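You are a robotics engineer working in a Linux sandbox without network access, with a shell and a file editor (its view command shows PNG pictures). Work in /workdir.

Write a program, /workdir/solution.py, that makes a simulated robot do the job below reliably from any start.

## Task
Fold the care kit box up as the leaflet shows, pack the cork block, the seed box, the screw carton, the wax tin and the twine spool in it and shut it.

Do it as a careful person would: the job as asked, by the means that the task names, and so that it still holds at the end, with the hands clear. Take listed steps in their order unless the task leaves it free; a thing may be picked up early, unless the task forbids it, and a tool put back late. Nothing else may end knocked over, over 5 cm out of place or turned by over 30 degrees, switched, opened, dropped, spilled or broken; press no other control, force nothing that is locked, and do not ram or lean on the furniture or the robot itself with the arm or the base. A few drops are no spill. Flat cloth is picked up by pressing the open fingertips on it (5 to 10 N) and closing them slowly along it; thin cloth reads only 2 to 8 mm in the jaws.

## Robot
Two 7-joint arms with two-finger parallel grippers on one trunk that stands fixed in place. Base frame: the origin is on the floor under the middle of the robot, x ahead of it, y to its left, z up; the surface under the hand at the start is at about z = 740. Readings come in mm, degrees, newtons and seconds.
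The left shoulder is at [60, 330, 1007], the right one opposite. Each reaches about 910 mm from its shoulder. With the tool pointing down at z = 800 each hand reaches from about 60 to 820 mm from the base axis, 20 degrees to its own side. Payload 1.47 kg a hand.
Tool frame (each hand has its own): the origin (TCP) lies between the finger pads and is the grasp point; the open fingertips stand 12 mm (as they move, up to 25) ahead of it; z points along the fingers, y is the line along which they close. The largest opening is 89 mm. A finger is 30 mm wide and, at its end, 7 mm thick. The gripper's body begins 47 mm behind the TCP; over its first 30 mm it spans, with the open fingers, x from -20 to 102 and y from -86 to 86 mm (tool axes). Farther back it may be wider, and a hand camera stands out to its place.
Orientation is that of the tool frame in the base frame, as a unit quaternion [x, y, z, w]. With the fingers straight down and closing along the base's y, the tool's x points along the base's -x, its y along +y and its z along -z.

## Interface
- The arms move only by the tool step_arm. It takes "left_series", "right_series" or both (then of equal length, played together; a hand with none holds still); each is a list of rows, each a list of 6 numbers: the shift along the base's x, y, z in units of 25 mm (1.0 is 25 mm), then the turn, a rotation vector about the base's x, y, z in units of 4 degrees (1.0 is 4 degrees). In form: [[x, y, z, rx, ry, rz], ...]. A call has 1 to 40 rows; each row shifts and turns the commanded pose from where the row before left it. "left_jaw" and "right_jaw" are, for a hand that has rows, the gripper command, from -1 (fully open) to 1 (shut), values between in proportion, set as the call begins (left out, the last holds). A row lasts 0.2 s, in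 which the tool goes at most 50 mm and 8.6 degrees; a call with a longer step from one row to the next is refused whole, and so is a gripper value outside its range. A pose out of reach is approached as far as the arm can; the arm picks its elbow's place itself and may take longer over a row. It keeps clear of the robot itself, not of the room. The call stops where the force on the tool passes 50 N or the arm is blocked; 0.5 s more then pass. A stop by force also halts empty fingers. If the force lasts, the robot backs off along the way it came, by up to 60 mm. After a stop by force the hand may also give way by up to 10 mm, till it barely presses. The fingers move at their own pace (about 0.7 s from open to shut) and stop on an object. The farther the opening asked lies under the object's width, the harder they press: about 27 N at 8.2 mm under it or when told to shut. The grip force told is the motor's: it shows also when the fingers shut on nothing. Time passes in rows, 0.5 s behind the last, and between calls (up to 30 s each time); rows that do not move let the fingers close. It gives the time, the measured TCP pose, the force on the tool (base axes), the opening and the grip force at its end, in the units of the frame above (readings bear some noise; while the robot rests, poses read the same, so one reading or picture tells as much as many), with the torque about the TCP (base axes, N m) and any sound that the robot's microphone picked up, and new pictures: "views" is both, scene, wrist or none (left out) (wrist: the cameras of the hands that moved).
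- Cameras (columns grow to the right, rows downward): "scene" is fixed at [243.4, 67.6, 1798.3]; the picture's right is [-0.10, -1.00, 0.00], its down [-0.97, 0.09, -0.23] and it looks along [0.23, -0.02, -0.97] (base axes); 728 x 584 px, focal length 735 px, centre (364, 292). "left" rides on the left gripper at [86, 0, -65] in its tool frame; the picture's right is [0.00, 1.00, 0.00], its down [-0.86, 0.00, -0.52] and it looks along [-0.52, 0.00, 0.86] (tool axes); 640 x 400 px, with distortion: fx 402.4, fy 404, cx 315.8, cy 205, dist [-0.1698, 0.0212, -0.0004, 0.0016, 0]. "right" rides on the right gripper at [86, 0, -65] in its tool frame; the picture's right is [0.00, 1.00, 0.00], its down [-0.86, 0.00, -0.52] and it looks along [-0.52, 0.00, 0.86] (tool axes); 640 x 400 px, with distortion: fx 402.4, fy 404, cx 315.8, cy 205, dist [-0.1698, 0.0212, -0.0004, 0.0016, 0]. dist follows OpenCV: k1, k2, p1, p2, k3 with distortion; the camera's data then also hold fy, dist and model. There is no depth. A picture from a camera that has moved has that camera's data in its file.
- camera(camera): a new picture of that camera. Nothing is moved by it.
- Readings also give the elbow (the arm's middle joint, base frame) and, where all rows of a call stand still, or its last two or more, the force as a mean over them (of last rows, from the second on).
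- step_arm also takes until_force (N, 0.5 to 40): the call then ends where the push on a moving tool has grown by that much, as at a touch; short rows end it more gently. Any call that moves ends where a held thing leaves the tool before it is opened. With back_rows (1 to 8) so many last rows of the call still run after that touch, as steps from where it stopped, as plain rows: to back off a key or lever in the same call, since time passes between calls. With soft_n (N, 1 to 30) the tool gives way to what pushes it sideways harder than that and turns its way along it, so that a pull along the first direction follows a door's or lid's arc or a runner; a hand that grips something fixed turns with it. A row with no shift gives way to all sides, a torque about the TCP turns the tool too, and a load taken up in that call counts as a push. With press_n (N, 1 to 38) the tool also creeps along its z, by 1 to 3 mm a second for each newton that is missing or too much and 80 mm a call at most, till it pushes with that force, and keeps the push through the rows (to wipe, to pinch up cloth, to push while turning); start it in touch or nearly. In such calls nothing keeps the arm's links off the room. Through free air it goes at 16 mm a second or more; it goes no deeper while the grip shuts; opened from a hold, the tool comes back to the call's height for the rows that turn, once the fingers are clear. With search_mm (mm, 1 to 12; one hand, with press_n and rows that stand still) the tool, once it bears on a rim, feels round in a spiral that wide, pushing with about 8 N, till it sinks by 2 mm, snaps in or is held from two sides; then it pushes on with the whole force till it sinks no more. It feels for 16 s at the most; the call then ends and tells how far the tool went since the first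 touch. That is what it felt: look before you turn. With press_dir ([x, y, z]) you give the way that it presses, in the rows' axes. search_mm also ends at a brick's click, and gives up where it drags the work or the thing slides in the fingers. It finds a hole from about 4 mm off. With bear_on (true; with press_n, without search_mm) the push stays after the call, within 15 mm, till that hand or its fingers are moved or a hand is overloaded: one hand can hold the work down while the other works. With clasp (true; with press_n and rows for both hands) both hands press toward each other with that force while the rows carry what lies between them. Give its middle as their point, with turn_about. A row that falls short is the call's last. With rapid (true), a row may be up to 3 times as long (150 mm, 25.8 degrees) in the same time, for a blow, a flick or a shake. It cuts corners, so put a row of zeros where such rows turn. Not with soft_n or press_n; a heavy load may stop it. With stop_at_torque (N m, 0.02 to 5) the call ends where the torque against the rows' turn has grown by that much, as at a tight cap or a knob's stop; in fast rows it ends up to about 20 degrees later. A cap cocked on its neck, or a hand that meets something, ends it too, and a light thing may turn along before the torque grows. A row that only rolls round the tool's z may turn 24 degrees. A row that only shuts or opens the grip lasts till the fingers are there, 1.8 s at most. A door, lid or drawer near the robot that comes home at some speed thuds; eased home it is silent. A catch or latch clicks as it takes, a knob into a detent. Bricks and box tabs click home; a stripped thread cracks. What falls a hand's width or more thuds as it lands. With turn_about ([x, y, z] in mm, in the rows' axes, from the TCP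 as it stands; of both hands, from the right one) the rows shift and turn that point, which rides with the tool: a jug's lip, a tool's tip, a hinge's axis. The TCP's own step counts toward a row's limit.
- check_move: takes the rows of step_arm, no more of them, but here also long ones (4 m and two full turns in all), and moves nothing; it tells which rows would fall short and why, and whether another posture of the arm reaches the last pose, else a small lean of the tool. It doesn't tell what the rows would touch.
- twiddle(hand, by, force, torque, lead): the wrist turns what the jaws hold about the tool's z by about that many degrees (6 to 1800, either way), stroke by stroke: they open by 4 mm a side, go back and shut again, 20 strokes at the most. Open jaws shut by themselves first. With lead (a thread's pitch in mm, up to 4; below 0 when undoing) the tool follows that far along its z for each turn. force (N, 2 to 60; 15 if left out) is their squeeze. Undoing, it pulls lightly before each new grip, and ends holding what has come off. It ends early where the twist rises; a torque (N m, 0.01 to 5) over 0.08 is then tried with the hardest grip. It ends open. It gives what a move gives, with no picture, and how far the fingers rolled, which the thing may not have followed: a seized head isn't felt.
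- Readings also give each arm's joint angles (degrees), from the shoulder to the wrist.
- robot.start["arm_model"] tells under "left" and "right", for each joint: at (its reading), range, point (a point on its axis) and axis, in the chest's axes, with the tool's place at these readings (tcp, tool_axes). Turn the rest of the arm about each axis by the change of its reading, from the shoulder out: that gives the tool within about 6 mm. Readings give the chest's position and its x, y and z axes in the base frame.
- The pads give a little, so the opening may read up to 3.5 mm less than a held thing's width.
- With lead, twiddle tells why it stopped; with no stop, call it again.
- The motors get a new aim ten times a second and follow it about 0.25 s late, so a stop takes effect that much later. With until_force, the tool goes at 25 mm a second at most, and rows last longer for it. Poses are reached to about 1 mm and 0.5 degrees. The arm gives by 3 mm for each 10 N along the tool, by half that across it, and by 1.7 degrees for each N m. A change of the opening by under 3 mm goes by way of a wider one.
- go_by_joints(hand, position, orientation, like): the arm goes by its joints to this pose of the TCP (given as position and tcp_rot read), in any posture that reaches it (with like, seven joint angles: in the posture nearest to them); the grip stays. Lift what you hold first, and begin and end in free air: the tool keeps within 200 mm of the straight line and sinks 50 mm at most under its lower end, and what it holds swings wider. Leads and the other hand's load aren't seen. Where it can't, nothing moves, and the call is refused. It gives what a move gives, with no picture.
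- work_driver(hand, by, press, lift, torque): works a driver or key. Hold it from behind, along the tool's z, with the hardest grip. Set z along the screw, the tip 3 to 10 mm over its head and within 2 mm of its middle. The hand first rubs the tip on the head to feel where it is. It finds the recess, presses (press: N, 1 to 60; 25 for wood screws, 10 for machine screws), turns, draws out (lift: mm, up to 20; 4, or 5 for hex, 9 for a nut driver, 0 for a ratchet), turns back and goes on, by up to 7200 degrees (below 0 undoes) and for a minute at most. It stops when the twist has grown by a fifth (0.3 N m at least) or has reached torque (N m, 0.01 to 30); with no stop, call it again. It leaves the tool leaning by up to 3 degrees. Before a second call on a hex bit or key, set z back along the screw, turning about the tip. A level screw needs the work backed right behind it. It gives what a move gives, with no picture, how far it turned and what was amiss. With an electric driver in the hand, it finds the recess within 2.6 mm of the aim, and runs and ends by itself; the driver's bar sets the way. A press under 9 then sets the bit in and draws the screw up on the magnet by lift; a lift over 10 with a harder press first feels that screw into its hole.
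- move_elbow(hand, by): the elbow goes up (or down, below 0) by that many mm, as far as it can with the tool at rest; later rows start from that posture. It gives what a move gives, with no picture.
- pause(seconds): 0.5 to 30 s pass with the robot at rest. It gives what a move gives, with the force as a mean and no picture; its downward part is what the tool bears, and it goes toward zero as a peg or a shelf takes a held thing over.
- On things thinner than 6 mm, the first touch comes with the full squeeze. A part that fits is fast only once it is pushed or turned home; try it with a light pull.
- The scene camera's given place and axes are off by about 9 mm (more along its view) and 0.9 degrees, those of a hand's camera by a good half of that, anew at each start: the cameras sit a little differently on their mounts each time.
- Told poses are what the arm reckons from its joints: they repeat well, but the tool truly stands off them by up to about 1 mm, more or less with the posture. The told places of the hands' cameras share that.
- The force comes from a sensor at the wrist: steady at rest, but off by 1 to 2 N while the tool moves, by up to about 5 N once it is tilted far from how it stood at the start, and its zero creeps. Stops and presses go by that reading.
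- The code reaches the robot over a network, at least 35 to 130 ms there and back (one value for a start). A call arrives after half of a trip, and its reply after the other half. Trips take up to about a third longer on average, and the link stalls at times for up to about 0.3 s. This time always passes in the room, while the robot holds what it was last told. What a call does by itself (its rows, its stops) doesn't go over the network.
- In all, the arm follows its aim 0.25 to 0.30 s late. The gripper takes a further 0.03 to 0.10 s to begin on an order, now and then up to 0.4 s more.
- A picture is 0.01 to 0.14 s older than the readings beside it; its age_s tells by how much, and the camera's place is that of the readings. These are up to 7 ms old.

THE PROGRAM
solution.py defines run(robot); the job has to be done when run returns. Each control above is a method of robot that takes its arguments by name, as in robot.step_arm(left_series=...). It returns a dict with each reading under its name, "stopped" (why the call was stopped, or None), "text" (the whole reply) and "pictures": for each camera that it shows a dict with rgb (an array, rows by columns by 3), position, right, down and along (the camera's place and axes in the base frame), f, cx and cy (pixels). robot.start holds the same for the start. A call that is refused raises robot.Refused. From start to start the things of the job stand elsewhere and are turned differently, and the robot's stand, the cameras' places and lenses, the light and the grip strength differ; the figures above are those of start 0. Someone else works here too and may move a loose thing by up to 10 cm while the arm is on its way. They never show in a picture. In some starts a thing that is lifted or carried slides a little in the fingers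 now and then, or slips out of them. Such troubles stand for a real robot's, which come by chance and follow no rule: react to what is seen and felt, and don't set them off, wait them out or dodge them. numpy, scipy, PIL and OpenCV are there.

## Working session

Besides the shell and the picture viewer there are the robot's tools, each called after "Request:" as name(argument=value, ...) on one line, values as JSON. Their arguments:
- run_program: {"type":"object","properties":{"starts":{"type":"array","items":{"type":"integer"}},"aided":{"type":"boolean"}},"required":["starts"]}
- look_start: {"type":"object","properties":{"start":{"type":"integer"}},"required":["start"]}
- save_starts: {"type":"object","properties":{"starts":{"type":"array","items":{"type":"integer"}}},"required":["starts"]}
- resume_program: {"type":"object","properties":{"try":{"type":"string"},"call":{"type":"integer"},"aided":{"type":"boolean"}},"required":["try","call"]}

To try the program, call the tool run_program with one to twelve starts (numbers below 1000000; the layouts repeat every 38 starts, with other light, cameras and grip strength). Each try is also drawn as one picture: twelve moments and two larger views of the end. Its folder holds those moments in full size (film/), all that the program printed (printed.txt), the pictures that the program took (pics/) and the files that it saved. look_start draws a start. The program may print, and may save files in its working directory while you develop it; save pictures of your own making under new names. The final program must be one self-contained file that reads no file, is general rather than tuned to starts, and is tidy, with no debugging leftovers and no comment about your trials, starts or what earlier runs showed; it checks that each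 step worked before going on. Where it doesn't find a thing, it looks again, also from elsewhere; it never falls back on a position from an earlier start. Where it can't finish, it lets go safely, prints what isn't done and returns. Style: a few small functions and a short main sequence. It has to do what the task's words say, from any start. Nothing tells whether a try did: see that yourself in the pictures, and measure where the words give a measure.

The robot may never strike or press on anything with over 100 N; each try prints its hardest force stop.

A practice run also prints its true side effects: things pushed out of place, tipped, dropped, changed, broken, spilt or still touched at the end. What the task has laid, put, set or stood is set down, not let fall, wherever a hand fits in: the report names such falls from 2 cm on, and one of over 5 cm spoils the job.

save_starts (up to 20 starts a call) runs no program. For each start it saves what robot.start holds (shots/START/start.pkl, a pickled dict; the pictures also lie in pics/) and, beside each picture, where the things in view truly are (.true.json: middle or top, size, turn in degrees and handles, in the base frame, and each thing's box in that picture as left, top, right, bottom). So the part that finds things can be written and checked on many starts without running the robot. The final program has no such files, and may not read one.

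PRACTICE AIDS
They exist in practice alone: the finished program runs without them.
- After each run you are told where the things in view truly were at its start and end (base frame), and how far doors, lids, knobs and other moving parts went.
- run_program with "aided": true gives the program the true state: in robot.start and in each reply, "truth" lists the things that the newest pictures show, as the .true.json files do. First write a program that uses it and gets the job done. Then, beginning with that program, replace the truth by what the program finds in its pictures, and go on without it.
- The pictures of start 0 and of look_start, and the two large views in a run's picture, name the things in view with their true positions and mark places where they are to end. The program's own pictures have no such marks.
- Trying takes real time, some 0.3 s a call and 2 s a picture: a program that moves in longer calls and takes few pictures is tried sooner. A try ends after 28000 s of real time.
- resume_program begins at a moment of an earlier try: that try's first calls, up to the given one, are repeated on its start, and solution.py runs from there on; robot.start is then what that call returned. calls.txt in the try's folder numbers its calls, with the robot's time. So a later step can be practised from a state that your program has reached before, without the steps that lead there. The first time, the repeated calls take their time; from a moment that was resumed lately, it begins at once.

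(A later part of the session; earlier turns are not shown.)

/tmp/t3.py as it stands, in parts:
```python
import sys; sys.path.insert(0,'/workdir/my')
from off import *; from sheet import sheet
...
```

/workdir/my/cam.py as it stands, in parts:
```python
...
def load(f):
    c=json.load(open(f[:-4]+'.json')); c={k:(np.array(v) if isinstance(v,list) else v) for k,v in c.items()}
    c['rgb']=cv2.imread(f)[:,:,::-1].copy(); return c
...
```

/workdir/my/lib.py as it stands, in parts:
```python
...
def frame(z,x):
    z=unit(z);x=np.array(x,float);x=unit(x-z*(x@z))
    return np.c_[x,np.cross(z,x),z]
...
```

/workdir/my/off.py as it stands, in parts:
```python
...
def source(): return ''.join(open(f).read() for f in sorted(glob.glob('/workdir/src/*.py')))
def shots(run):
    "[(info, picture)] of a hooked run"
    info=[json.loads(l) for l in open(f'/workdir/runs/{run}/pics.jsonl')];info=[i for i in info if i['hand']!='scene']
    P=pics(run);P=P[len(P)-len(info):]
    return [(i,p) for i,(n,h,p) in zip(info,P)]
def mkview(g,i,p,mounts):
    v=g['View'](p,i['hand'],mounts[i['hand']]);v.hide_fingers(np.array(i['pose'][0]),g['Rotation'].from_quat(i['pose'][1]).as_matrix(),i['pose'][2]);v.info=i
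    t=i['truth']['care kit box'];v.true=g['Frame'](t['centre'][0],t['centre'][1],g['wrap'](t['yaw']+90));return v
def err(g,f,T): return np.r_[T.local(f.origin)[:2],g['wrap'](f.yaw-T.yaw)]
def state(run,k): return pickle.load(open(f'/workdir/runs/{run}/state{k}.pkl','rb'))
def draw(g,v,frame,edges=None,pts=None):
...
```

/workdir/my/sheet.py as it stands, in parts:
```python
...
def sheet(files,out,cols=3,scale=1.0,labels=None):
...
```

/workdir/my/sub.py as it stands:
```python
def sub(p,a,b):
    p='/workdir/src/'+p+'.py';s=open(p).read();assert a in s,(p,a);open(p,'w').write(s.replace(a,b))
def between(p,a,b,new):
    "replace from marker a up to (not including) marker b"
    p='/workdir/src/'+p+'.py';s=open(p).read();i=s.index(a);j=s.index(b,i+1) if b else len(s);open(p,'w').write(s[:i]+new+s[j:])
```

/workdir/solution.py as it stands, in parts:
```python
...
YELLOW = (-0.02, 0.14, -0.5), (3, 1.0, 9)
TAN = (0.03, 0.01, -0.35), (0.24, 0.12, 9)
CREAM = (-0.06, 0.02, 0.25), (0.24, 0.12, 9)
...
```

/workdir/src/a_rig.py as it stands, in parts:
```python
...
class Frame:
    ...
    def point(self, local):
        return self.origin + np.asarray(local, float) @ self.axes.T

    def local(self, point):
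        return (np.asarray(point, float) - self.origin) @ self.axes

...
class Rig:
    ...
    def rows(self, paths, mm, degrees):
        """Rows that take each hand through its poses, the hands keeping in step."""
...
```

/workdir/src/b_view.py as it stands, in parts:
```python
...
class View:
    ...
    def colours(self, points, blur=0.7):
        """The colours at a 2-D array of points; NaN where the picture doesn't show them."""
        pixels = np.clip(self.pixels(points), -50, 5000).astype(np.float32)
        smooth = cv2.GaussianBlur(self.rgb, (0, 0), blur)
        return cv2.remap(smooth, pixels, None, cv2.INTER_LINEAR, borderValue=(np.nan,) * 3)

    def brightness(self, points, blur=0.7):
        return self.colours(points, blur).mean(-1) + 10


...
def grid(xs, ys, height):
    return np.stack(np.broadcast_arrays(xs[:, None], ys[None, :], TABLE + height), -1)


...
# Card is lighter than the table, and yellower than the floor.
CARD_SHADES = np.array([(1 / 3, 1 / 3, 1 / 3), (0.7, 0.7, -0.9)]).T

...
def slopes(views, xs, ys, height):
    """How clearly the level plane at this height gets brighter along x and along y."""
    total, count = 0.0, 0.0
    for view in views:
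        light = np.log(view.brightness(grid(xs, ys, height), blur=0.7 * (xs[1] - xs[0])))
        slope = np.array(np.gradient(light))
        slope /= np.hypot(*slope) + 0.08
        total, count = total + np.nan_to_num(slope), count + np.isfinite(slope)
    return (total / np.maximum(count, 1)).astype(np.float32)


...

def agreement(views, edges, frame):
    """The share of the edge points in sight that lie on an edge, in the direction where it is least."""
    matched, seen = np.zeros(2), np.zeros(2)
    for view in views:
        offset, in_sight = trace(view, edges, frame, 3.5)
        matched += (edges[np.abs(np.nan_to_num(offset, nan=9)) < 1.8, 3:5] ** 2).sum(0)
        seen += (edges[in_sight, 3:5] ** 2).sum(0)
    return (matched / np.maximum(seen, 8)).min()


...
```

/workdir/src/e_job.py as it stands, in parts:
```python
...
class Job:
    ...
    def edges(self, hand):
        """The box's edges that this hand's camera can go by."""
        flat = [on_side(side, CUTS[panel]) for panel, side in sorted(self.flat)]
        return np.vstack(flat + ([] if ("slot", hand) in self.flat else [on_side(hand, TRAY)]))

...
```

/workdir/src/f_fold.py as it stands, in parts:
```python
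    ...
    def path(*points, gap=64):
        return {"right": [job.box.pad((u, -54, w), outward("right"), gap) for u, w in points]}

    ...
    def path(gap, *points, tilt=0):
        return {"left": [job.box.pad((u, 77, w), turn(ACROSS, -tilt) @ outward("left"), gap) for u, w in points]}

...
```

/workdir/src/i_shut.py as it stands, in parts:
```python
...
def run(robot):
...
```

View /tmp/s.png

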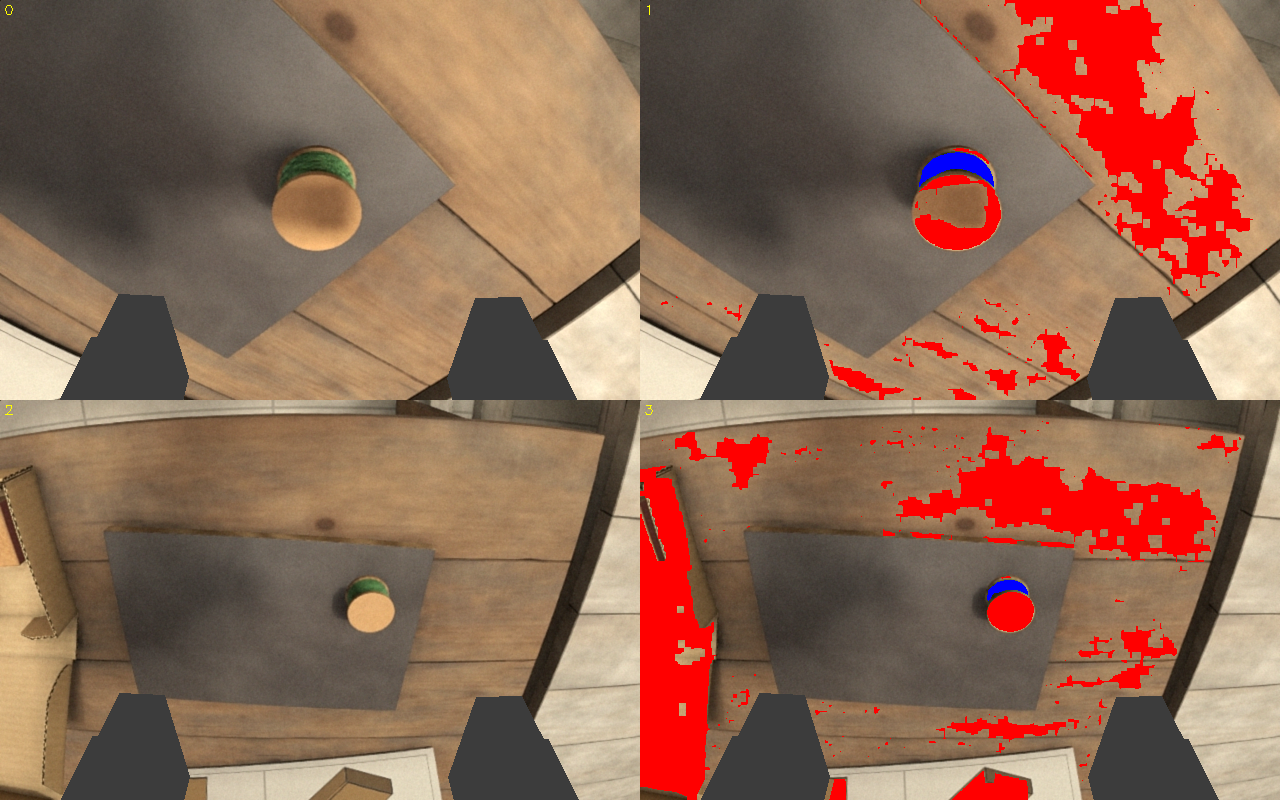

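```bash
cd /workdir && cat > /tmp/t7.py <<'E'
import sys; sys.path.insert(0,'/workdir/my')
from off import *
from multiprocessing import Pool
g={}; exec(source(),g)
class O: pass
def one(run):
    sts=sorted(glob.glob(f'/workdir/runs/{run}/state*.pkl'),key=os.path.getmtime)
    st=pickle.load(open(sts[-1],'rb')); out=[]
    for i,p in shots(run):
        if i['hand']!='left' or not any(w in i['where'] for w in ('aim','look_for')): continue
        v=mkview(g,i,p,st['mounts'])
        J=O(); J.box=v.true; J.ground=O(); J.ground.__dict__.update(st['ground'])
        line='%s %d %s:'%(run,i['n'],'close' if 'look_for' not in i['where'] else 'over')
        for d in g['GOODS']:
            G=g['Good'](*d); g['spot'](J,v,G); tt=i['truth'].get(G.name)
            if not tt: continue
            vis=G.name in i['fresh'] and np.isfinite(v.colours(np.array([[tt['centre']]],float))).all()
            e=np.hypot(G.frame.x-tt['centre'][0],G.frame.y-tt['centre'][1]) if G.frame else -1
            inbox=abs(v.true.local(tt['centre'])[1])<100
            if e>6: line+=' [%s FALSE q%.2f e%.0f]'%(G.name[:4],G.quality,e)
            elif vis and not inbox: line+=' %s q%.2f e%.0f'%(G.name[:4],G.quality,e)
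        out.append(line)
    return out
with Pool(4) as P:
    for o in P.map(one,sys.argv[1:]): print('\n'.join(o))
E
python3 - <<'E'
import sys; sys.path.insert(0,'/workdir/my')
from sub import *
sub('g_goods','TAN = (0.03, 0.01, -0.35), (0.24, 0.12, 9)','TAN = (0.03, -0.025, -0.5), (0.36, 0.12, 9)')
E
nproc; python3 /tmp/t7.py 049_start2 052_start1 052_start3 052_start5; python3 /tmp/t3.py
```

```text
2
049_start2 291 over: cork q0.88 e6 seed q1.02 e3 scre q1.00 e4 wax  q1.03 e3 twin q0.76 e1
049_start2 294 close: cork q0.93 e4 seed q0.95 e1 scre q0.67 e2 wax  q1.00 e2 twin q0.58 e0
049_start2 311 close: seed q0.99 e2 scre q0.99 e3 twin q0.61 e2
049_start2 328 close: scre q0.99 e3
049_start2 345 close: wax  q1.01 e2 twin q0.75 e4
049_start2 362 close: twin q0.88 e1
052_start1 249 over: cork q0.88 e3 seed q1.01 e0 scre q0.93 e0 wax  q1.02 e1 twin q0.79 e0
052_start1 253 close: cork q0.94 e2 seed q0.98 e1 scre q0.78 e0 wax  q1.01 e1 twin q0.00 e-1
052_start1 270 close: seed q0.99 e1 scre q0.99 e0 twin q0.74 e2
052_start1 283 over: seed q0.98 e0 scre q0.86 e0 wax  q1.02 e1 twin q0.79 e1
052_start1 286 close: seed q0.99 e1 wax  q1.01 e1
052_start1 303 close: scre q0.99 e0
052_start1 320 close: wax  q1.00 e1 twin q0.80 e1
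052_start1 337 close: twin q0.88 e1
052_start3 269 over: cork q0.90 e4 seed q0.95 e2 scre q0.99 e2 wax  q1.04 e0 twin q0.84 e2
052_start3 272 close: cork q0.94 e1 seed q0.89 e0 scre q0.98 e2 wax  q0.82 e2 twin q0.85 e4
052_start3 289 close: seed q0.99 e2
052_start3 306 close: scre q0.99 e2 wax  q0.92 e2
052_start3 324 close: wax  q1.02 e2 twin q0.84 e3
052_start3 341 close: twin q0.86 e2
052_start3 343 over: twin q0.83 e2
052_start3 346 close: twin q0.86 e2
052_start3 348 over: twin q0.83 e2
052_start3 351 close: twin q0.86 e2
052_start3 353 over: twin q0.84 e2
052_start3 356 close: twin q0.86 e2
052_start3 364 over: twin q0.83 e2
052_start3 367 close: twin q0.86 e2
052_start3 369 over: twin q0.84 e2
052_start3 372 close: twin q0.85 e1
052_start3 374 over: twin q0.84 e2
052_start3 377 close: twin q0.86 e2
052_start3 379 over: twin q0.84 e2
052_start3 382 close: twin q0.86 e2
052_start3 390 over: twin q0.84 e2
052_start3 393 close: twin q0.86 e2
052_start3 395 over: twin q0.84 e2
052_start3 398 close: twin q0.86 e2
052_start3 400 over: twin q0.84 e2
052_start3 403 close: twin q0.86 e2
052_start3 405 over: twin q0.84 e2
052_start3 408 close: twin q0.86 e2
052_start5 273 over: cork q0.91 e2 seed q0.97 e2 scre q1.00 e2 wax  q1.00 e1 twin q0.82 e3
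052_start5 276 close: cork q0.94 e1 seed q0.93 e2 scre q0.78 e1 wax  q1.01 e1 [twin FALSE q0.57 e110]
052_start5 293 close: seed q0.98 e1 scre q0.97 e1 twin q0.61 e2
052_start5 310 close: scre q0.98 e2
052_start5 327 close: wax  q1.00 e1 twin q0.60 e0
052_start5 344 close: twin q0.88 e2
 0 cork q0.91 e7 seed q1.03 e7 scre q1.01 e8 wax  q0.98 e6 twin q0.86 e6 | cork q0.82 e11 seed q0.97 e13 scre q1.00 e7 |
 1 cork q0.90 e1 seed q0.99 e2 scre q1.00 e2 wax  q0.99 e2 twin q0.83 e3 | cork q0.86 e6 scre q0.00 e-1 wax  q0.99 e2 |
 2 cork q0.89 e7 seed q1.01 e7 scre q1.01 e7 wax  q0.97 e6 twin q0.80 e5 | cork q0.66 e13 wax  q1.04 e9 twin q0.81 e11 |
 3 cork q0.65 e7 seed q1.00 e5 scre q1.02 e5 wax  q1.03 e4 twin q0.89 e2 | cork q0.74 e6 seed q0.98 e8 scre q1.00 e9 wax  q1.06 e13 |
 4 cork q0.87 e8 seed q1.00 e7 scre q0.99 e8 wax  q0.95 e9 twin q0.84 e9 | scre q0.93 e13 |
 5 cork q0.88 e3 seed q0.97 e2 scre q0.97 e2 wax  q1.01 e3 twin q0.84 e3 | |
 6 cork q0.90 e1 seed q0.83 e0 scre q1.00 e1 wax  q1.04 e3 twin q0.87 e4 | cork q0.85 e13 seed q1.02 e10 scre q1.01 e9 wax  q0.98 e12 |
 7 seed q0.81 e6 wax  q0.91 e1 | cork q0.88 e14 seed q1.03 e12 scre q1.00 e11 wax  q0.96 e14 twin q0.67 e11 |
 8 cork q0.84 e9 seed q0.98 e7 scre q0.95 e5 wax  q0.89 e12 twin q0.00 e-1 | cork q0.79 e5 wax  q0.94 e5 twin q0.00 e-1 |
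 9 cork q0.82 e7 seed q0.98 e11 scre q0.95 e10 wax  q0.83 e2 twin q0.80 e7 | cork q0.74 e3 seed q1.01 e4 twin q0.77 e3 |
10 cork q0.88 e10 seed q0.99 e9 scre q0.98 e9 wax  q0.90 e7 twin q0.79 e6 | |
11 cork q0.76 e6 seed q1.01 e5 scre q1.01 e5 wax  q0.97 e5 twin q0.89 e6 | cork q0.00 e-1 seed q1.01 e10 scre q0.94 e10 |
12 cork q0.91 e3 seed q0.99 e2 scre q1.01 e1 wax  q1.04 e5 twin q0.83 e3 | cork q0.80 e4 scre q0.62 e10 wax  q1.02 e1 twin q0.80 e2 |
13 cork q0.89 e15 seed q1.01 e15 scre q0.98 e13 wax  q0.91 e13 twin q0.80 e13 | cork q0.82 e12 seed q0.71 e10 scre q1.00 e9 wax  q1.04 e12 twin q0.65 e11 |
14 cork q0.94 e4 seed q0.91 e4 scre q0.95 e6 wax  q0.00 e-1 twin q0.86 e7 | cork q0.64 e5 wax  q1.01 e3 |
15 cork q0.81 e3 seed q0.97 e2 scre q1.00 e3 wax  q0.97 e5 twin q0.69 e4 | wax  q1.02 e7 twin q0.70 e9 |
16 cork q0.93 e5 seed q0.99 e6 scre q0.95 e3 wax  q1.03 e6 twin q0.83 e4 | cork q0.88 e7 seed q1.00 e3 scre q0.99 e6 wax  q0.00 e-1 |
17 cork q0.89 e9 seed q1.02 e7 scre q1.02 e7 wax  q1.01 e6 twin q0.94 e7 | cork q0.71 e6 seed q0.99 e9 scre q1.01 e8 |
18 cork q0.92 e9 seed q0.97 e5 scre q0.98 e5 wax  q1.00 e10 twin q0.70 e6 | cork q0.85 e2 seed q0.62 e8 scre q0.84 e4 wax  q0.96 e4 twin q0.81 e2 |
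19 cork q0.88 e5 seed q1.02 e3 scre q1.01 e3 wax  q1.03 e5 twin q0.68 e6 | cork q0.80 e9 seed q1.00 e10 scre q0.98 e11 twin q0.72 e11 |
20 cork q0.91 e3 seed q1.01 e0 scre q0.88 e1 wax  q1.03 e3 twin q0.86 e1 | seed q0.96 e5 wax  q0.99 e9 |
21 cork q0.89 e3 seed q1.00 e7 scre q0.98 e6 wax  q0.93 e4 twin q0.79 e7 | cork q0.87 e11 wax  q1.01 e7 twin q0.80 e8 |
22 cork q0.85 e7 seed q1.01 e5 scre q1.01 e6 wax  q1.01 e9 twin q0.85 e10 | cork q0.68 e10 seed q1.01 e8 scre q0.99 e6 wax  q0.98 e10 twin q0.70 e6 |
23 cork q0.89 e4 seed q0.91 e4 scre q1.00 e2 wax  q1.01 e5 twin q0.82 e5 | cork q0.84 e11 wax  q1.03 e8 twin q0.78 e8 |
24 cork q0.89 e5 seed q1.01 e3 scre q1.00 e4 wax  q1.04 e3 twin q0.79 e2 | wax  q1.01 e5 twin q0.81 e5 |
25 | twin q0.76 e5 |
26 cork q0.88 e8 seed q0.66 e4 scre q0.98 e6 wax  q1.01 e4 twin q0.87 e4 | cork q0.88 e10 seed q0.90 e6 scre q0.99 e6 wax  q0.00 e-1 |
27 cork q0.89 e2 seed q1.01 e6 scre q0.98 e4 wax  q1.04 e5 twin q0.70 e2 | cork q0.80 e7 seed q1.00 e6 wax  q1.02 e8 twin q0.70 e6 |
```

```bash
cd /workdir && cat > /tmp/t8.py <<'E'
import sys; sys.path.insert(0,'/workdir/my')
from off import *
from multiprocessing import Pool
src=source()
for a,b in eval(os.environ.get('SUB','[]')):
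    assert a in src,a; src=src.replace(a,b)
g={}; exec(src,g)
class O: pass
def one(run):
    sts={int(os.path.basename(f)[5:-4]):pickle.load(open(f,'rb')) for f in glob.glob(f'/workdir/runs/{run}/state*.pkl')}
    rng=np.random.default_rng(0); rows=[]
    for i,p in shots(run):
        if 'locate' not in i['where'] or 'care kit box' not in i['fresh']: continue
        ks=[k for k in sts if sts[k]['n']<i['n']]
        if not ks: continue
        k=max(ks); st=sts[k]; nx=sts.get(k+1,st)
        v=mkview(g,i,p,st['mounts'])
        J=g['Job'].__new__(g['Job']); J.flat=(st['flat']&nx['flat'])|{x for x in st['flat'] if x[0]=='slot'}
        if k==6 and 'lock' in i['where']: pass
        E=J.edges(v.hand); T=v.true
        def small(around):
            return g['refine']([v],E,g['search']([v],E,around,12,around.yaw+np.arange(-5,5.1,.75),1.5))
        f=small(g['Frame'](T.x+3,T.y-3,T.yaw+1)); a=g['agreement']([v],E,f); e=np.abs(err(g,f,T)).max()
        worst=0
        for d in ((25,0,0),(0,25,0),(-25,0,0),(0,-25,0),(45,0,0),(-45,0,0),(0,40,0),(0,-40,0)):
            f2=small(g['Frame'](T.x+d[0],T.y+d[1],T.yaw+d[2]))
            if np.abs(err(g,f2,T)).max()>5: worst=max(worst,g['agreement']([v],E,f2))
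        rows.append((run,i['n'],k,v.hand[0],a,e,worst))
    return rows
with Pool(2) as P: R=sum(P.map(one,sys.argv[1:]),[])
A=np.array([r[4:] for r in R])
print(len(R),'true agree pct',np.percentile(A[:,0],[0,2,5,10,50]).round(2).tolist(),'err',np.percentile(A[:,1],[50,90,100]).round(2).tolist(),'false',np.percentile(A[:,2],[50,90,98,100]).round(2).tolist())
for r in R:
    if r[4]<.6 or r[5]>2.5 or r[6]>.4: print('%s %d k%d %s a%.2f e%.1f false%.2f'%r,end='; ')
print()
E
R="052_start0 052_start1 052_start3 052_start5"
time python3 /tmp/t8.py $R
SUB="[('(0.7, 0.7, -0.9)])','(0.7, 0.7, -0.9), (1, 0, -1)])'),('> 1.15','> 1.1')]" python3 /tmp/t8.py $R
```

```text
179 true agree pct [0.28, 0.33, 0.39, 0.61, 0.97] err [1.14, 2.11, 8.01] false [0.34, 0.89, 0.93, 0.96]
052_start0 53 k2 l a0.34 e7.3 false0.34; 052_start0 55 k2 l a0.39 e4.9 false0.16; 052_start0 57 k2 l a0.51 e1.5 false0.16; 052_start0 61 k2 l a0.28 e0.7 false0.34; 052_start0 63 k2 l a0.40 e3.6 false0.09; 052_start0 65 k2 l a0.46 e1.4 false0.17; 052_start0 71 k2 l a0.29 e1.4 false0.34; 052_start0 77 k2 l a0.34 e7.8 false0.34; 052_start0 79 k2 l a0.40 e3.8 false0.13; 052_start0 90 k2 l a0.34 e8.0 false0.34; 052_start0 92 k2 l a0.39 e1.1 false0.10; 052_start0 98 k3 l a0.34 e6.9 false0.34; 052_start0 100 k3 l a0.40 e3.4 false0.07; 052_start0 106 k3 l a0.28 e1.2 false0.34; 052_start0 108 k3 l a0.39 e3.3 false0.14; 052_start0 110 k3 l a0.71 e0.6 false0.41; 052_start0 118 k3 l a0.31 e6.5 false0.31; 052_start0 120 k3 l a0.39 e4.6 false0.20; 052_start0 130 k4 r a0.89 e2.5 false0.11; 052_start0 154 k5 r a0.97 e0.9 false0.46; 052_start0 171 k6 l a0.57 e0.3 false0.20; 052_start0 202 k7 r a0.87 e0.7 false0.42; 052_start0 206 k7 r a0.98 e1.0 false0.42; 052_start0 215 k7 r a0.97 e0.8 false0.44; 052_start0 219 k8 r a0.97 e0.7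 false0.44; 052_start0 223 k8 r a0.96 e0.3 false0.44; 052_start0 234 k8 r a0.87 e0.6 false0.44; 052_start0 240 k9 l a0.79 e0.5 false0.41; 052_start1 106 k5 r a0.68 e1.3 false0.43; 052_start1 159 k7 r a1.00 e0.5 false0.40; 052_start1 163 k7 r a1.00 e1.3 false0.42; 052_start1 172 k7 r a1.00 e1.3 false0.42; 052_start1 176 k8 r a1.00 e0.5 false0.50; 052_start1 180 k8 r a1.00 e1.1 false0.49; 052_start1 191 k8 r a1.00 e1.2 false0.49; 052_start1 197 k9 l a0.96 e0.8 false0.47; 052_start1 201 k9 l a0.95 e0.3 false0.47; 052_start1 210 k9 l a0.90 e0.8 false0.47; 052_start1 214 k10 r a1.00 e0.2 false0.76; 052_start1 234 k10 r a1.00 e0.5 false0.94; 052_start1 243 k11 r a1.00 e0.9 false0.89; 052_start1 246 k11 r a1.00 e0.7 false0.89; 052_start1 266 k12 r a0.94 e0.6 false0.89; 052_start1 280 k12 r a0.94 e0.7 false0.89; 052_start1 299 k13 r a0.94 e1.1 false0.89; 052_start1 316 k14 r a0.94 e1.2 false0.89; 052_start1 333 k15 r a0.94 e1.2 false0.89; 052_start1 350 k16 l a1.00 e0.7 false0.96; 052_start3 101 k5 r a0.74 e0.5 false0.47; 052_start3 152 k7 r a1.00 e0.5 false0.41; 052_start3 155 k7 r a1.00 e0.8 false0.42; 052_start3 159 k7 r a1.00 e1.0 false0.42; 052_start3 168 k7 r a1.00 e1.0 false0.42; 052_start3 172 k8 r a1.00 e1.3 false0.45; 052_start3 176 k8 r a1.00 e1.1 false0.45; 052_start3 187 k8 r a0.96 e1.1 false0.42; 052_start3 195 k8 r a1.00 e0.7 false0.42; 052_start3 199 k8 r a1.00 e0.7 false0.42; 052_start3 210 k8 r a1.00 e0.8 false0.46; 052_start3 216 k9 l a0.93 e3.0 false0.41; 052_start3 220 k9 l a0.89 e3.3 false0.47; 052_start3 229 k9 l a0.89 e2.4 false0.47; 052_start3 233 k10 r a1.00 e1.0 false0.80; 052_start3 254 k10 r a1.00 e1.0 false0.94; 052_start3 263 k11 r a1.00 e0.0 false0.89; 052_start3 266 k11 r a1.00 e0.3 false0.89; 052_start3 285 k12 r a1.00 e0.3 false0.89; 052_start3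 302 k13 r a0.88 e0.6 false0.89; 052_start3 319 k14 r a0.94 e0.2 false0.92; 052_start3 337 k15 r a0.94 e0.2 false0.92; 052_start3 361 k15 r a1.00 e0.2 false0.92; 052_start3 387 k15 r a1.00 e0.2 false0.92; 052_start5 200 k8 r a1.00 e0.7 false0.50; 052_start5 204 k8 r a1.00 e1.2 false0.47; 052_start5 215 k8 r a1.00 e1.4 false0.47; 052_start5 221 k9 l a0.95 e1.8 false0.48; 052_start5 225 k9 l a0.95 e1.8 false0.54; 052_start5 234 k9 l a0.95 e1.6 false0.48; 052_start5 238 k10 r a1.00 e1.1 false0.76; 052_start5 258 k10 r a1.00 e0.7 false0.89; 052_start5 267 k11 r a1.00 e1.0 false0.89; 052_start5 270 k11 r a1.00 e0.7 false0.89; 052_start5 289 k12 r a1.00 e0.6 false0.89; 052_start5 306 k13 r a1.00 e1.0 false0.89; 052_start5 323 k14 r a0.94 e1.2 false0.89; 052_start5 340 k15 r a0.94 e1.5 false0.89; 052_start5 358 k16 l a1.00 e1.1 false0.94; 
179 true agree pct [0.31, 0.35, 0.57, 0.67, 0.98] err [1.13, 1.93, 6.93] false [0.35, 0.89, 0.92, 0.96]
052_start0 53 k2 l a0.31 e6.6 false0.34; 052_start0 55 k2 l a0.39 e6.9 false0.39; 052_start0 61 k2 l a0.58 e0.7 false0.34; 052_start0 63 k2 l a0.67 e0.8 false0.46; 052_start0 65 k2 l a0.67 e1.3 false0.49; 052_start0 71 k2 l a0.57 e1.1 false0.34; 052_start0 77 k2 l a0.31 e6.7 false0.34; 052_start0 79 k2 l a0.62 e1.7 false0.44; 052_start0 90 k2 l a0.54 e1.6 false0.34; 052_start0 98 k3 l a0.31 e5.8 false0.31; 052_start0 100 k3 l a0.40 e4.1 false0.39; 052_start0 106 k3 l a0.56 e0.9 false0.34; 052_start0 108 k3 l a0.59 e1.1 false0.41; 052_start0 118 k3 l a0.31 e5.4 false0.31; 052_start0 120 k3 l a0.59 e1.7 false0.39; 052_start0 130 k4 r a0.89 e2.5 false0.13; 052_start0 154 k5 r a0.97 e0.9 false0.46; 052_start0 171 k6 l a0.57 e0.3 false0.20; 052_start0 202 k7 r a0.95 e0.7 false0.42; 052_start0 206 k7 r a0.98 e1.0 false0.44; 052_start0 215 k7 r a0.97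 e0.8 false0.42; 052_start0 219 k8 r a1.00 e0.7 false0.50; 052_start0 223 k8 r a0.96 e0.3 false0.50; 052_start0 234 k8 r a0.96 e0.5 false0.50; 052_start0 240 k9 l a0.98 e0.7 false0.46; 052_start0 244 k9 l a0.98 e0.7 false0.51; 052_start0 259 k9 l a0.98 e0.6 false0.46; 052_start0 274 k9 l a0.93 e1.3 false0.46; 052_start0 278 k9 l a0.93 e0.7 false0.46; 052_start1 106 k5 r a0.68 e1.3 false0.43; 052_start1 159 k7 r a1.00 e0.5 false0.42; 052_start1 163 k7 r a1.00 e1.3 false0.42; 052_start1 172 k7 r a1.00 e1.3 false0.42; 052_start1 176 k8 r a1.00 e0.5 false0.50; 052_start1 180 k8 r a1.00 e1.1 false0.49; 052_start1 191 k8 r a1.00 e1.2 false0.49; 052_start1 197 k9 l a1.00 e0.8 false0.53; 052_start1 201 k9 l a1.00 e0.3 false0.53; 052_start1 210 k9 l a0.97 e0.7 false0.53; 052_start1 214 k10 r a1.00 e0.2 false0.76; 052_start1 234 k10 r a1.00 e0.5 false0.92; 052_start1 243 k11 r a1.00 e0.9 false0.89; 052_start1 246 k11 r a1.00 e0.7 false0.89; 052_start1 266 k12 r a0.94 e0.6 false0.89; 052_start1 280 k12 r a0.94 e0.7 false0.89; 052_start1 299 k13 r a0.94 e1.1 false0.89; 052_start1 316 k14 r a0.94 e1.2 false0.89; 052_start1 333 k15 r a0.94 e1.2 false0.89; 052_start1 350 k16 l a1.00 e0.7 false0.96; 052_start3 101 k5 r a0.74 e0.5 false0.50; 052_start3 152 k7 r a1.00 e0.5 false0.41; 052_start3 155 k7 r a1.00 e0.8 false0.42; 052_start3 159 k7 r a1.00 e1.0 false0.42; 052_start3 168 k7 r a1.00 e1.0 false0.42; 052_start3 172 k8 r a1.00 e1.3 false0.55; 052_start3 176 k8 r a1.00 e1.1 false0.49; 052_start3 187 k8 r a0.96 e1.1 false0.46; 052_start3 195 k8 r a1.00 e0.7 false0.46; 052_start3 199 k8 r a1.00 e0.7 false0.50; 052_start3 210 k8 r a1.00 e0.8 false0.46; 052_start3 216 k9 l a0.93 e3.0 false0.46; 052_start3 220 k9 l a0.95 e3.1 false0.48; 052_start3 229 k9 l a0.95 e2.4 false0.47; 052_start3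 233 k10 r a1.00 e1.0 false0.80; 052_start3 254 k10 r a1.00 e1.0 false0.94; 052_start3 263 k11 r a1.00 e0.0 false0.89; 052_start3 266 k11 r a1.00 e0.3 false0.89; 052_start3 285 k12 r a1.00 e0.3 false0.89; 052_start3 302 k13 r a0.88 e0.6 false0.89; 052_start3 319 k14 r a0.94 e0.2 false0.92; 052_start3 337 k15 r a0.94 e0.2 false0.92; 052_start3 361 k15 r a1.00 e0.2 false0.92; 052_start3 387 k15 r a1.00 e0.2 false0.92; 052_start5 200 k8 r a1.00 e0.7 false0.50; 052_start5 204 k8 r a1.00 e1.2 false0.47; 052_start5 215 k8 r a1.00 e1.4 false0.47; 052_start5 221 k9 l a0.96 e1.7 false0.48; 052_start5 225 k9 l a1.00 e1.8 false0.54; 052_start5 234 k9 l a1.00 e1.6 false0.48; 052_start5 238 k10 r a1.00 e1.1 false0.76; 052_start5 258 k10 r a1.00 e0.7 false0.89; 052_start5 267 k11 r a1.00 e1.0 false0.89; 052_start5 270 k11 r a1.00 e0.7 false0.89; 052_start5 289 k12 r a1.00 e0.6 false0.89; 052_start5 306 k13 r a1.00 e1.0 false0.89; 052_start5 323 k14 r a0.94 e1.2 false0.89; 052_start5 340 k15 r a0.94 e1.5 false0.89; 052_start5 358 k16 l a1.00 e1.1 false0.94; 
real	0m42.621s
user	1m6.554s
sys	0m11.104s
```

```bash
cd /workdir && python3 - <<'E'
import sys; sys.path.insert(0,'/workdir/my')
from sub import *
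sub('b_view','''CARD_SHADES = np.array([(1 / 3, 1 / 3, 1 / 3), (0.7, 0.7, -0.9)]).T''','''CARD_SHADES = np.array([(1 / 3, 1 / 3, 1 / 3), (0.7, 0.7, -0.9), (1, 0, -1)]).T''')
sub('b_view','''        light = np.log(view.brightness(grid(xs, ys, height), blur=0.7 * (xs[1] - xs[0])))
''','''        colours = view.colours(grid(xs, ys, height), blur=0.7 * (xs[1] - xs[0]))
        light = np.log(np.maximum(colours @ CARD_SHADES[:, 1], 0) + 10)
''')
sub('b_view','> 1.15','> 1.1')
s=open('/tmp/t8.py').read()
s=s.replace("worst=0\n","worst=0;wp=None\n").replace("if np.abs(err(g,f2,T)).max()>5: worst=max(worst,g['agreement']([v],E,f2))","a2=g['agreement']([v],E,f2)\n            if np.abs(err(g,f2,T)).max()>5 and a2>worst: worst=a2; wp=err(g,f2,T)").replace("rows.append((run,i['n'],k,v.hand[0],a,e,worst))","rows.append((run[4:],i['n'],k,v.hand[0],a,e,worst,str(wp)))").replace("r[4:] for","r[4:7] for").replace("r[6]>.4","r[6]>.55").replace("false%.2f'%r","false%.2f %s'%r")
open('/tmp/t8.py','w').write(s)
E
python3 /tmp/t8.py 052_start0 052_start1 052_start3
```

```text
136 true agree pct [0.54, 0.56, 0.58, 0.65, 0.97] err [0.96, 1.54, 3.14] false [0.38, 0.89, 0.94, 0.96]
start0 53 k2 l a0.57 e0.5 false0.34 [ 1.3 -6.9  2. ]; start0 61 k2 l a0.58 e0.6 false0.34 [ 1.5 -7.4  2.2]; start0 71 k2 l a0.57 e1.1 false0.34 [ 0.5 -7.   2. ]; start0 77 k2 l a0.57 e0.7 false0.34 [ 1.1 -7.5  2.2]; start0 90 k2 l a0.54 e1.5 false0.34 [ 0.6 -7.7  2.3]; start0 98 k3 l a0.56 e0.0 false0.31 [ 1.5 -6.4  1.9]; start0 106 k3 l a0.56 e0.9 false0.34 [ 0.7 -6.8  2. ]; start0 108 k3 l a0.59 e1.1 false0.41 [ 0.6 -8.1  2. ]; start0 120 k3 l a0.58 e2.2 false0.41 [ 2.4 -9.5  2.1]; start0 130 k4 r a0.89 e2.5 false0.13 [-1.9 40.3  1.4]; start0 171 k6 l a0.57 e0.3 false0.20 [-42.5   0.8  -0.3]; start1 201 k9 l a1.00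 e0.3 false0.60 [-20.4  -0.1  -0.4]; start1 214 k10 r a1.00 e0.2 false0.76 [ -0.2 -22.7   0.1]; start1 234 k10 r a1.00 e0.5 false0.94 [ -0.5 -22.   -0.3]; start1 243 k11 r a1.00 e0.9 false0.89 [ -0.9 -21.3  -0.2]; start1 246 k11 r a1.00 e0.7 false0.89 [ -1.  -21.3  -0.4]; start1 266 k12 r a0.94 e0.6 false0.89 [ -0.7 -21.9  -0.5]; start1 280 k12 r a0.94 e0.7 false0.89 [ -0.5 -21.   -0.6]; start1 299 k13 r a0.94 e1.1 false0.89 [ -0.5 -21.7  -0.6]; start1 316 k14 r a0.94 e1.2 false0.89 [ -0.6 -21.   -0.7]; start1 333 k15 r a0.94 e1.2 false0.89 [ -0.5 -21.5  -1. ]; start1 350 k16 l a1.00 e0.7 false0.96 [ 0.5 17.6 -0.4]; start3 216 k9 l a0.93 e3.0 false0.46 [ 0.6 19.7  0.4]; start3 220 k9 l a0.95 e3.1 false0.48 [ 0.5 19.6  0.3]; start3 233 k10 r a1.00 e1.0 false0.80 [  0.7 -22.3   1. ]; start3 254 k10 r a1.00 e1.0 false0.94 [  0.1 -20.3   1.1]; start3 263 k11 r a1.00 e0.0 false0.89 [  0.  -20.1  -0.2]; start3 266 k11 r a1.00 e0.3 false0.89 [  0.3 -19.6  -0.1]; start3 285 k12 r a1.00 e0.3 false0.89 [  0.3 -19.5  -0.3]; start3 302 k13 r a0.88 e0.6 false0.89 [  0.6 -19.   -0.3]; start3 319 k14 r a0.94 e0.2 false0.92 [  0.  -19.5  -0.4]; start3 337 k15 r a0.94 e0.2 false0.92 [  0.2 -19.8  -0. ]; start3 361 k15 r a1.00 e0.2 false0.92 [ -0.1 -19.6  -0.2]; start3 387 k15 r a1.00 e0.2 false0.94 [  0.1 -19.5  -0.1]; 
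```

```bash
cd /workdir && cat > /tmp/a4.py <<'E'
import sys; sys.path.insert(0,'/workdir/my')
from off import *; from sheet import sheet
import cv2
g={}; exec(source(),g)
run='052_start1'
st=state(run,15); S=shots(run)
ims=[]
for i,p in S:
    if i['n'] in (299,350):
        v=mkview(g,i,p,st['mounts']); T=v.true
        E=g['on_side'](v.hand,g['TRAY'])
        f=g['Frame'](*T.point((0,-21.5 if v.hand=='right' else 17.6,0))[:2],T.yaw-.5)
        ims+=[draw(g,v,T,E),draw(g,v,f,E)]
sheet(ims,'/tmp/s.png',2,1.0)
E
python3 /tmp/a4.py
```

```text
(no output)
```

View /tmp/s.png

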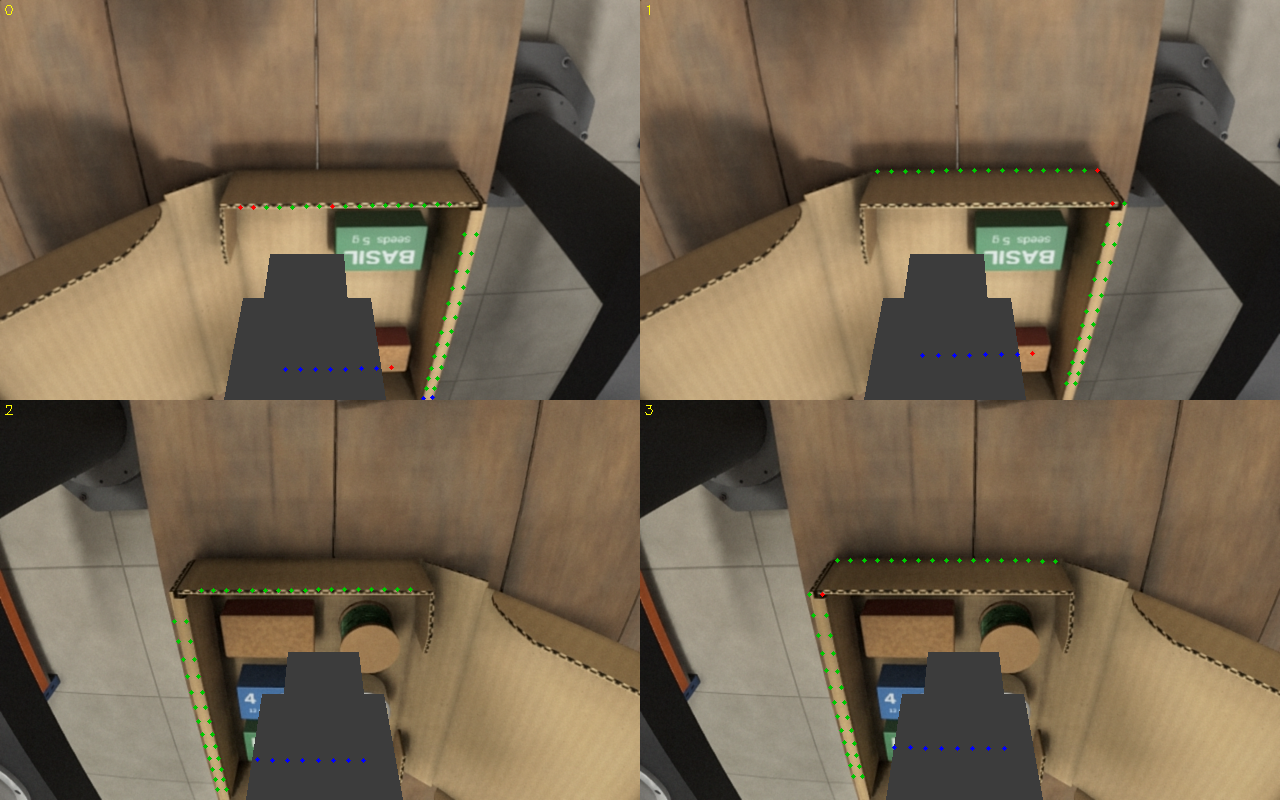

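```bash
cd /workdir && cat > /tmp/a5.py <<'E'
import sys; sys.path.insert(0,'/workdir/my')
from off import *
g={}; exec(source(),g)
F=g['edge_points']([(60,103,-60,103)],height=0,spacing=14)
for run in ('049_start2','052_start0','052_start1','052_start3','052_start5'):
    st=state(run,7); out=[]
    for i,p in shots(run):
        if i['n']>st['n'] and 'locate' in i['where'] and 'care kit box' in i['fresh']:
            v=mkview(g,i,p,st['mounts']); o,s=g['trace'](v,g['on_side'](v.hand,F),v.true,4)
            if s.sum()>3: out.append('%s%.1f(%d/%d)'%(v.hand[0],np.nanmedian(o) if np.isfinite(o).any() else 9,np.isfinite(o).sum(),s.sum()))
    print(run,*out)
E
python3 /tmp/a5.py
```

```text
049_start2 r-2.8(9/9) r-2.8(9/9) r-2.8(9/9) r-2.5(9/9) r-2.2(9/9) r-2.5(9/9) r-2.5(9/9) l-1.5(9/9) l-1.5(8/9) l-1.0(9/9) r-2.6(8/9) r-2.2(9/9) r-3.0(7/9) r-2.5(7/9) r-2.5(7/9) r-3.2(6/9) r-3.0(5/9) r-2.8(7/9) l-2.0(9/9)
052_start0 r-0.5(9/9) r-0.5(9/9) r-1.8(9/9) r-1.2(9/9) r-1.0(9/9) r-1.0(9/9) r-1.2(9/9) l-1.8(9/9) l-2.5(9/9) l-2.0(9/9) l-1.5(9/9) l-1.5(9/9) l-1.5(9/9) l-2.2(9/9)
052_start1 r0.0(9/9) r-0.5(9/9) r-1.5(9/9) r-1.8(9/9) r-1.8(9/9) r-1.0(9/9) r-1.0(9/9) l-1.8(9/9) l-1.2(9/9) l-3.0(9/9) r-0.8(9/9) r-0.2(9/9) r-1.0(9/9) r-1.0(9/9) r-0.8(9/9) r-2.0(9/9) r-0.8(9/9) r-2.2(9/9) r-2.2(9/9) l-2.8(5/9)
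052_start3 r-1.2(9/9) r0.0(9/9) r0.2(9/9) r0.0(9/9) r0.2(9/9) r0.2(9/9) r0.0(9/9) r-0.5(9/9) r-0.5(9/9) r0.0(9/9) l-3.6(2/9) l9.0(0/9) l-3.2(2/9) r-0.2(9/9) r-1.0(9/9) r-0.8(9/9) r-1.2(9/9) r-1.5(9/9) r-1.5(9/9) r-1.2(9/9) r-1.0(9/9) r-1.0(9/9) r-1.2(9/9)
052_start5 r-2.5(9/9) r-0.8(9/9) r-0.5(9/9) r-1.2(9/9) r-1.8(9/9) r-1.0(9/9) r-0.8(9/9) l-3.0(3/9) l-3.5(3/9) l-3.2(2/9) r-1.8(9/9) r-2.0(9/9) r-1.8(9/9) r-1.5(9/9) r-2.0(9/9) r-1.2(9/9) r-1.2(9/9) r-1.0(9/9) l-3.2(7/9)
```

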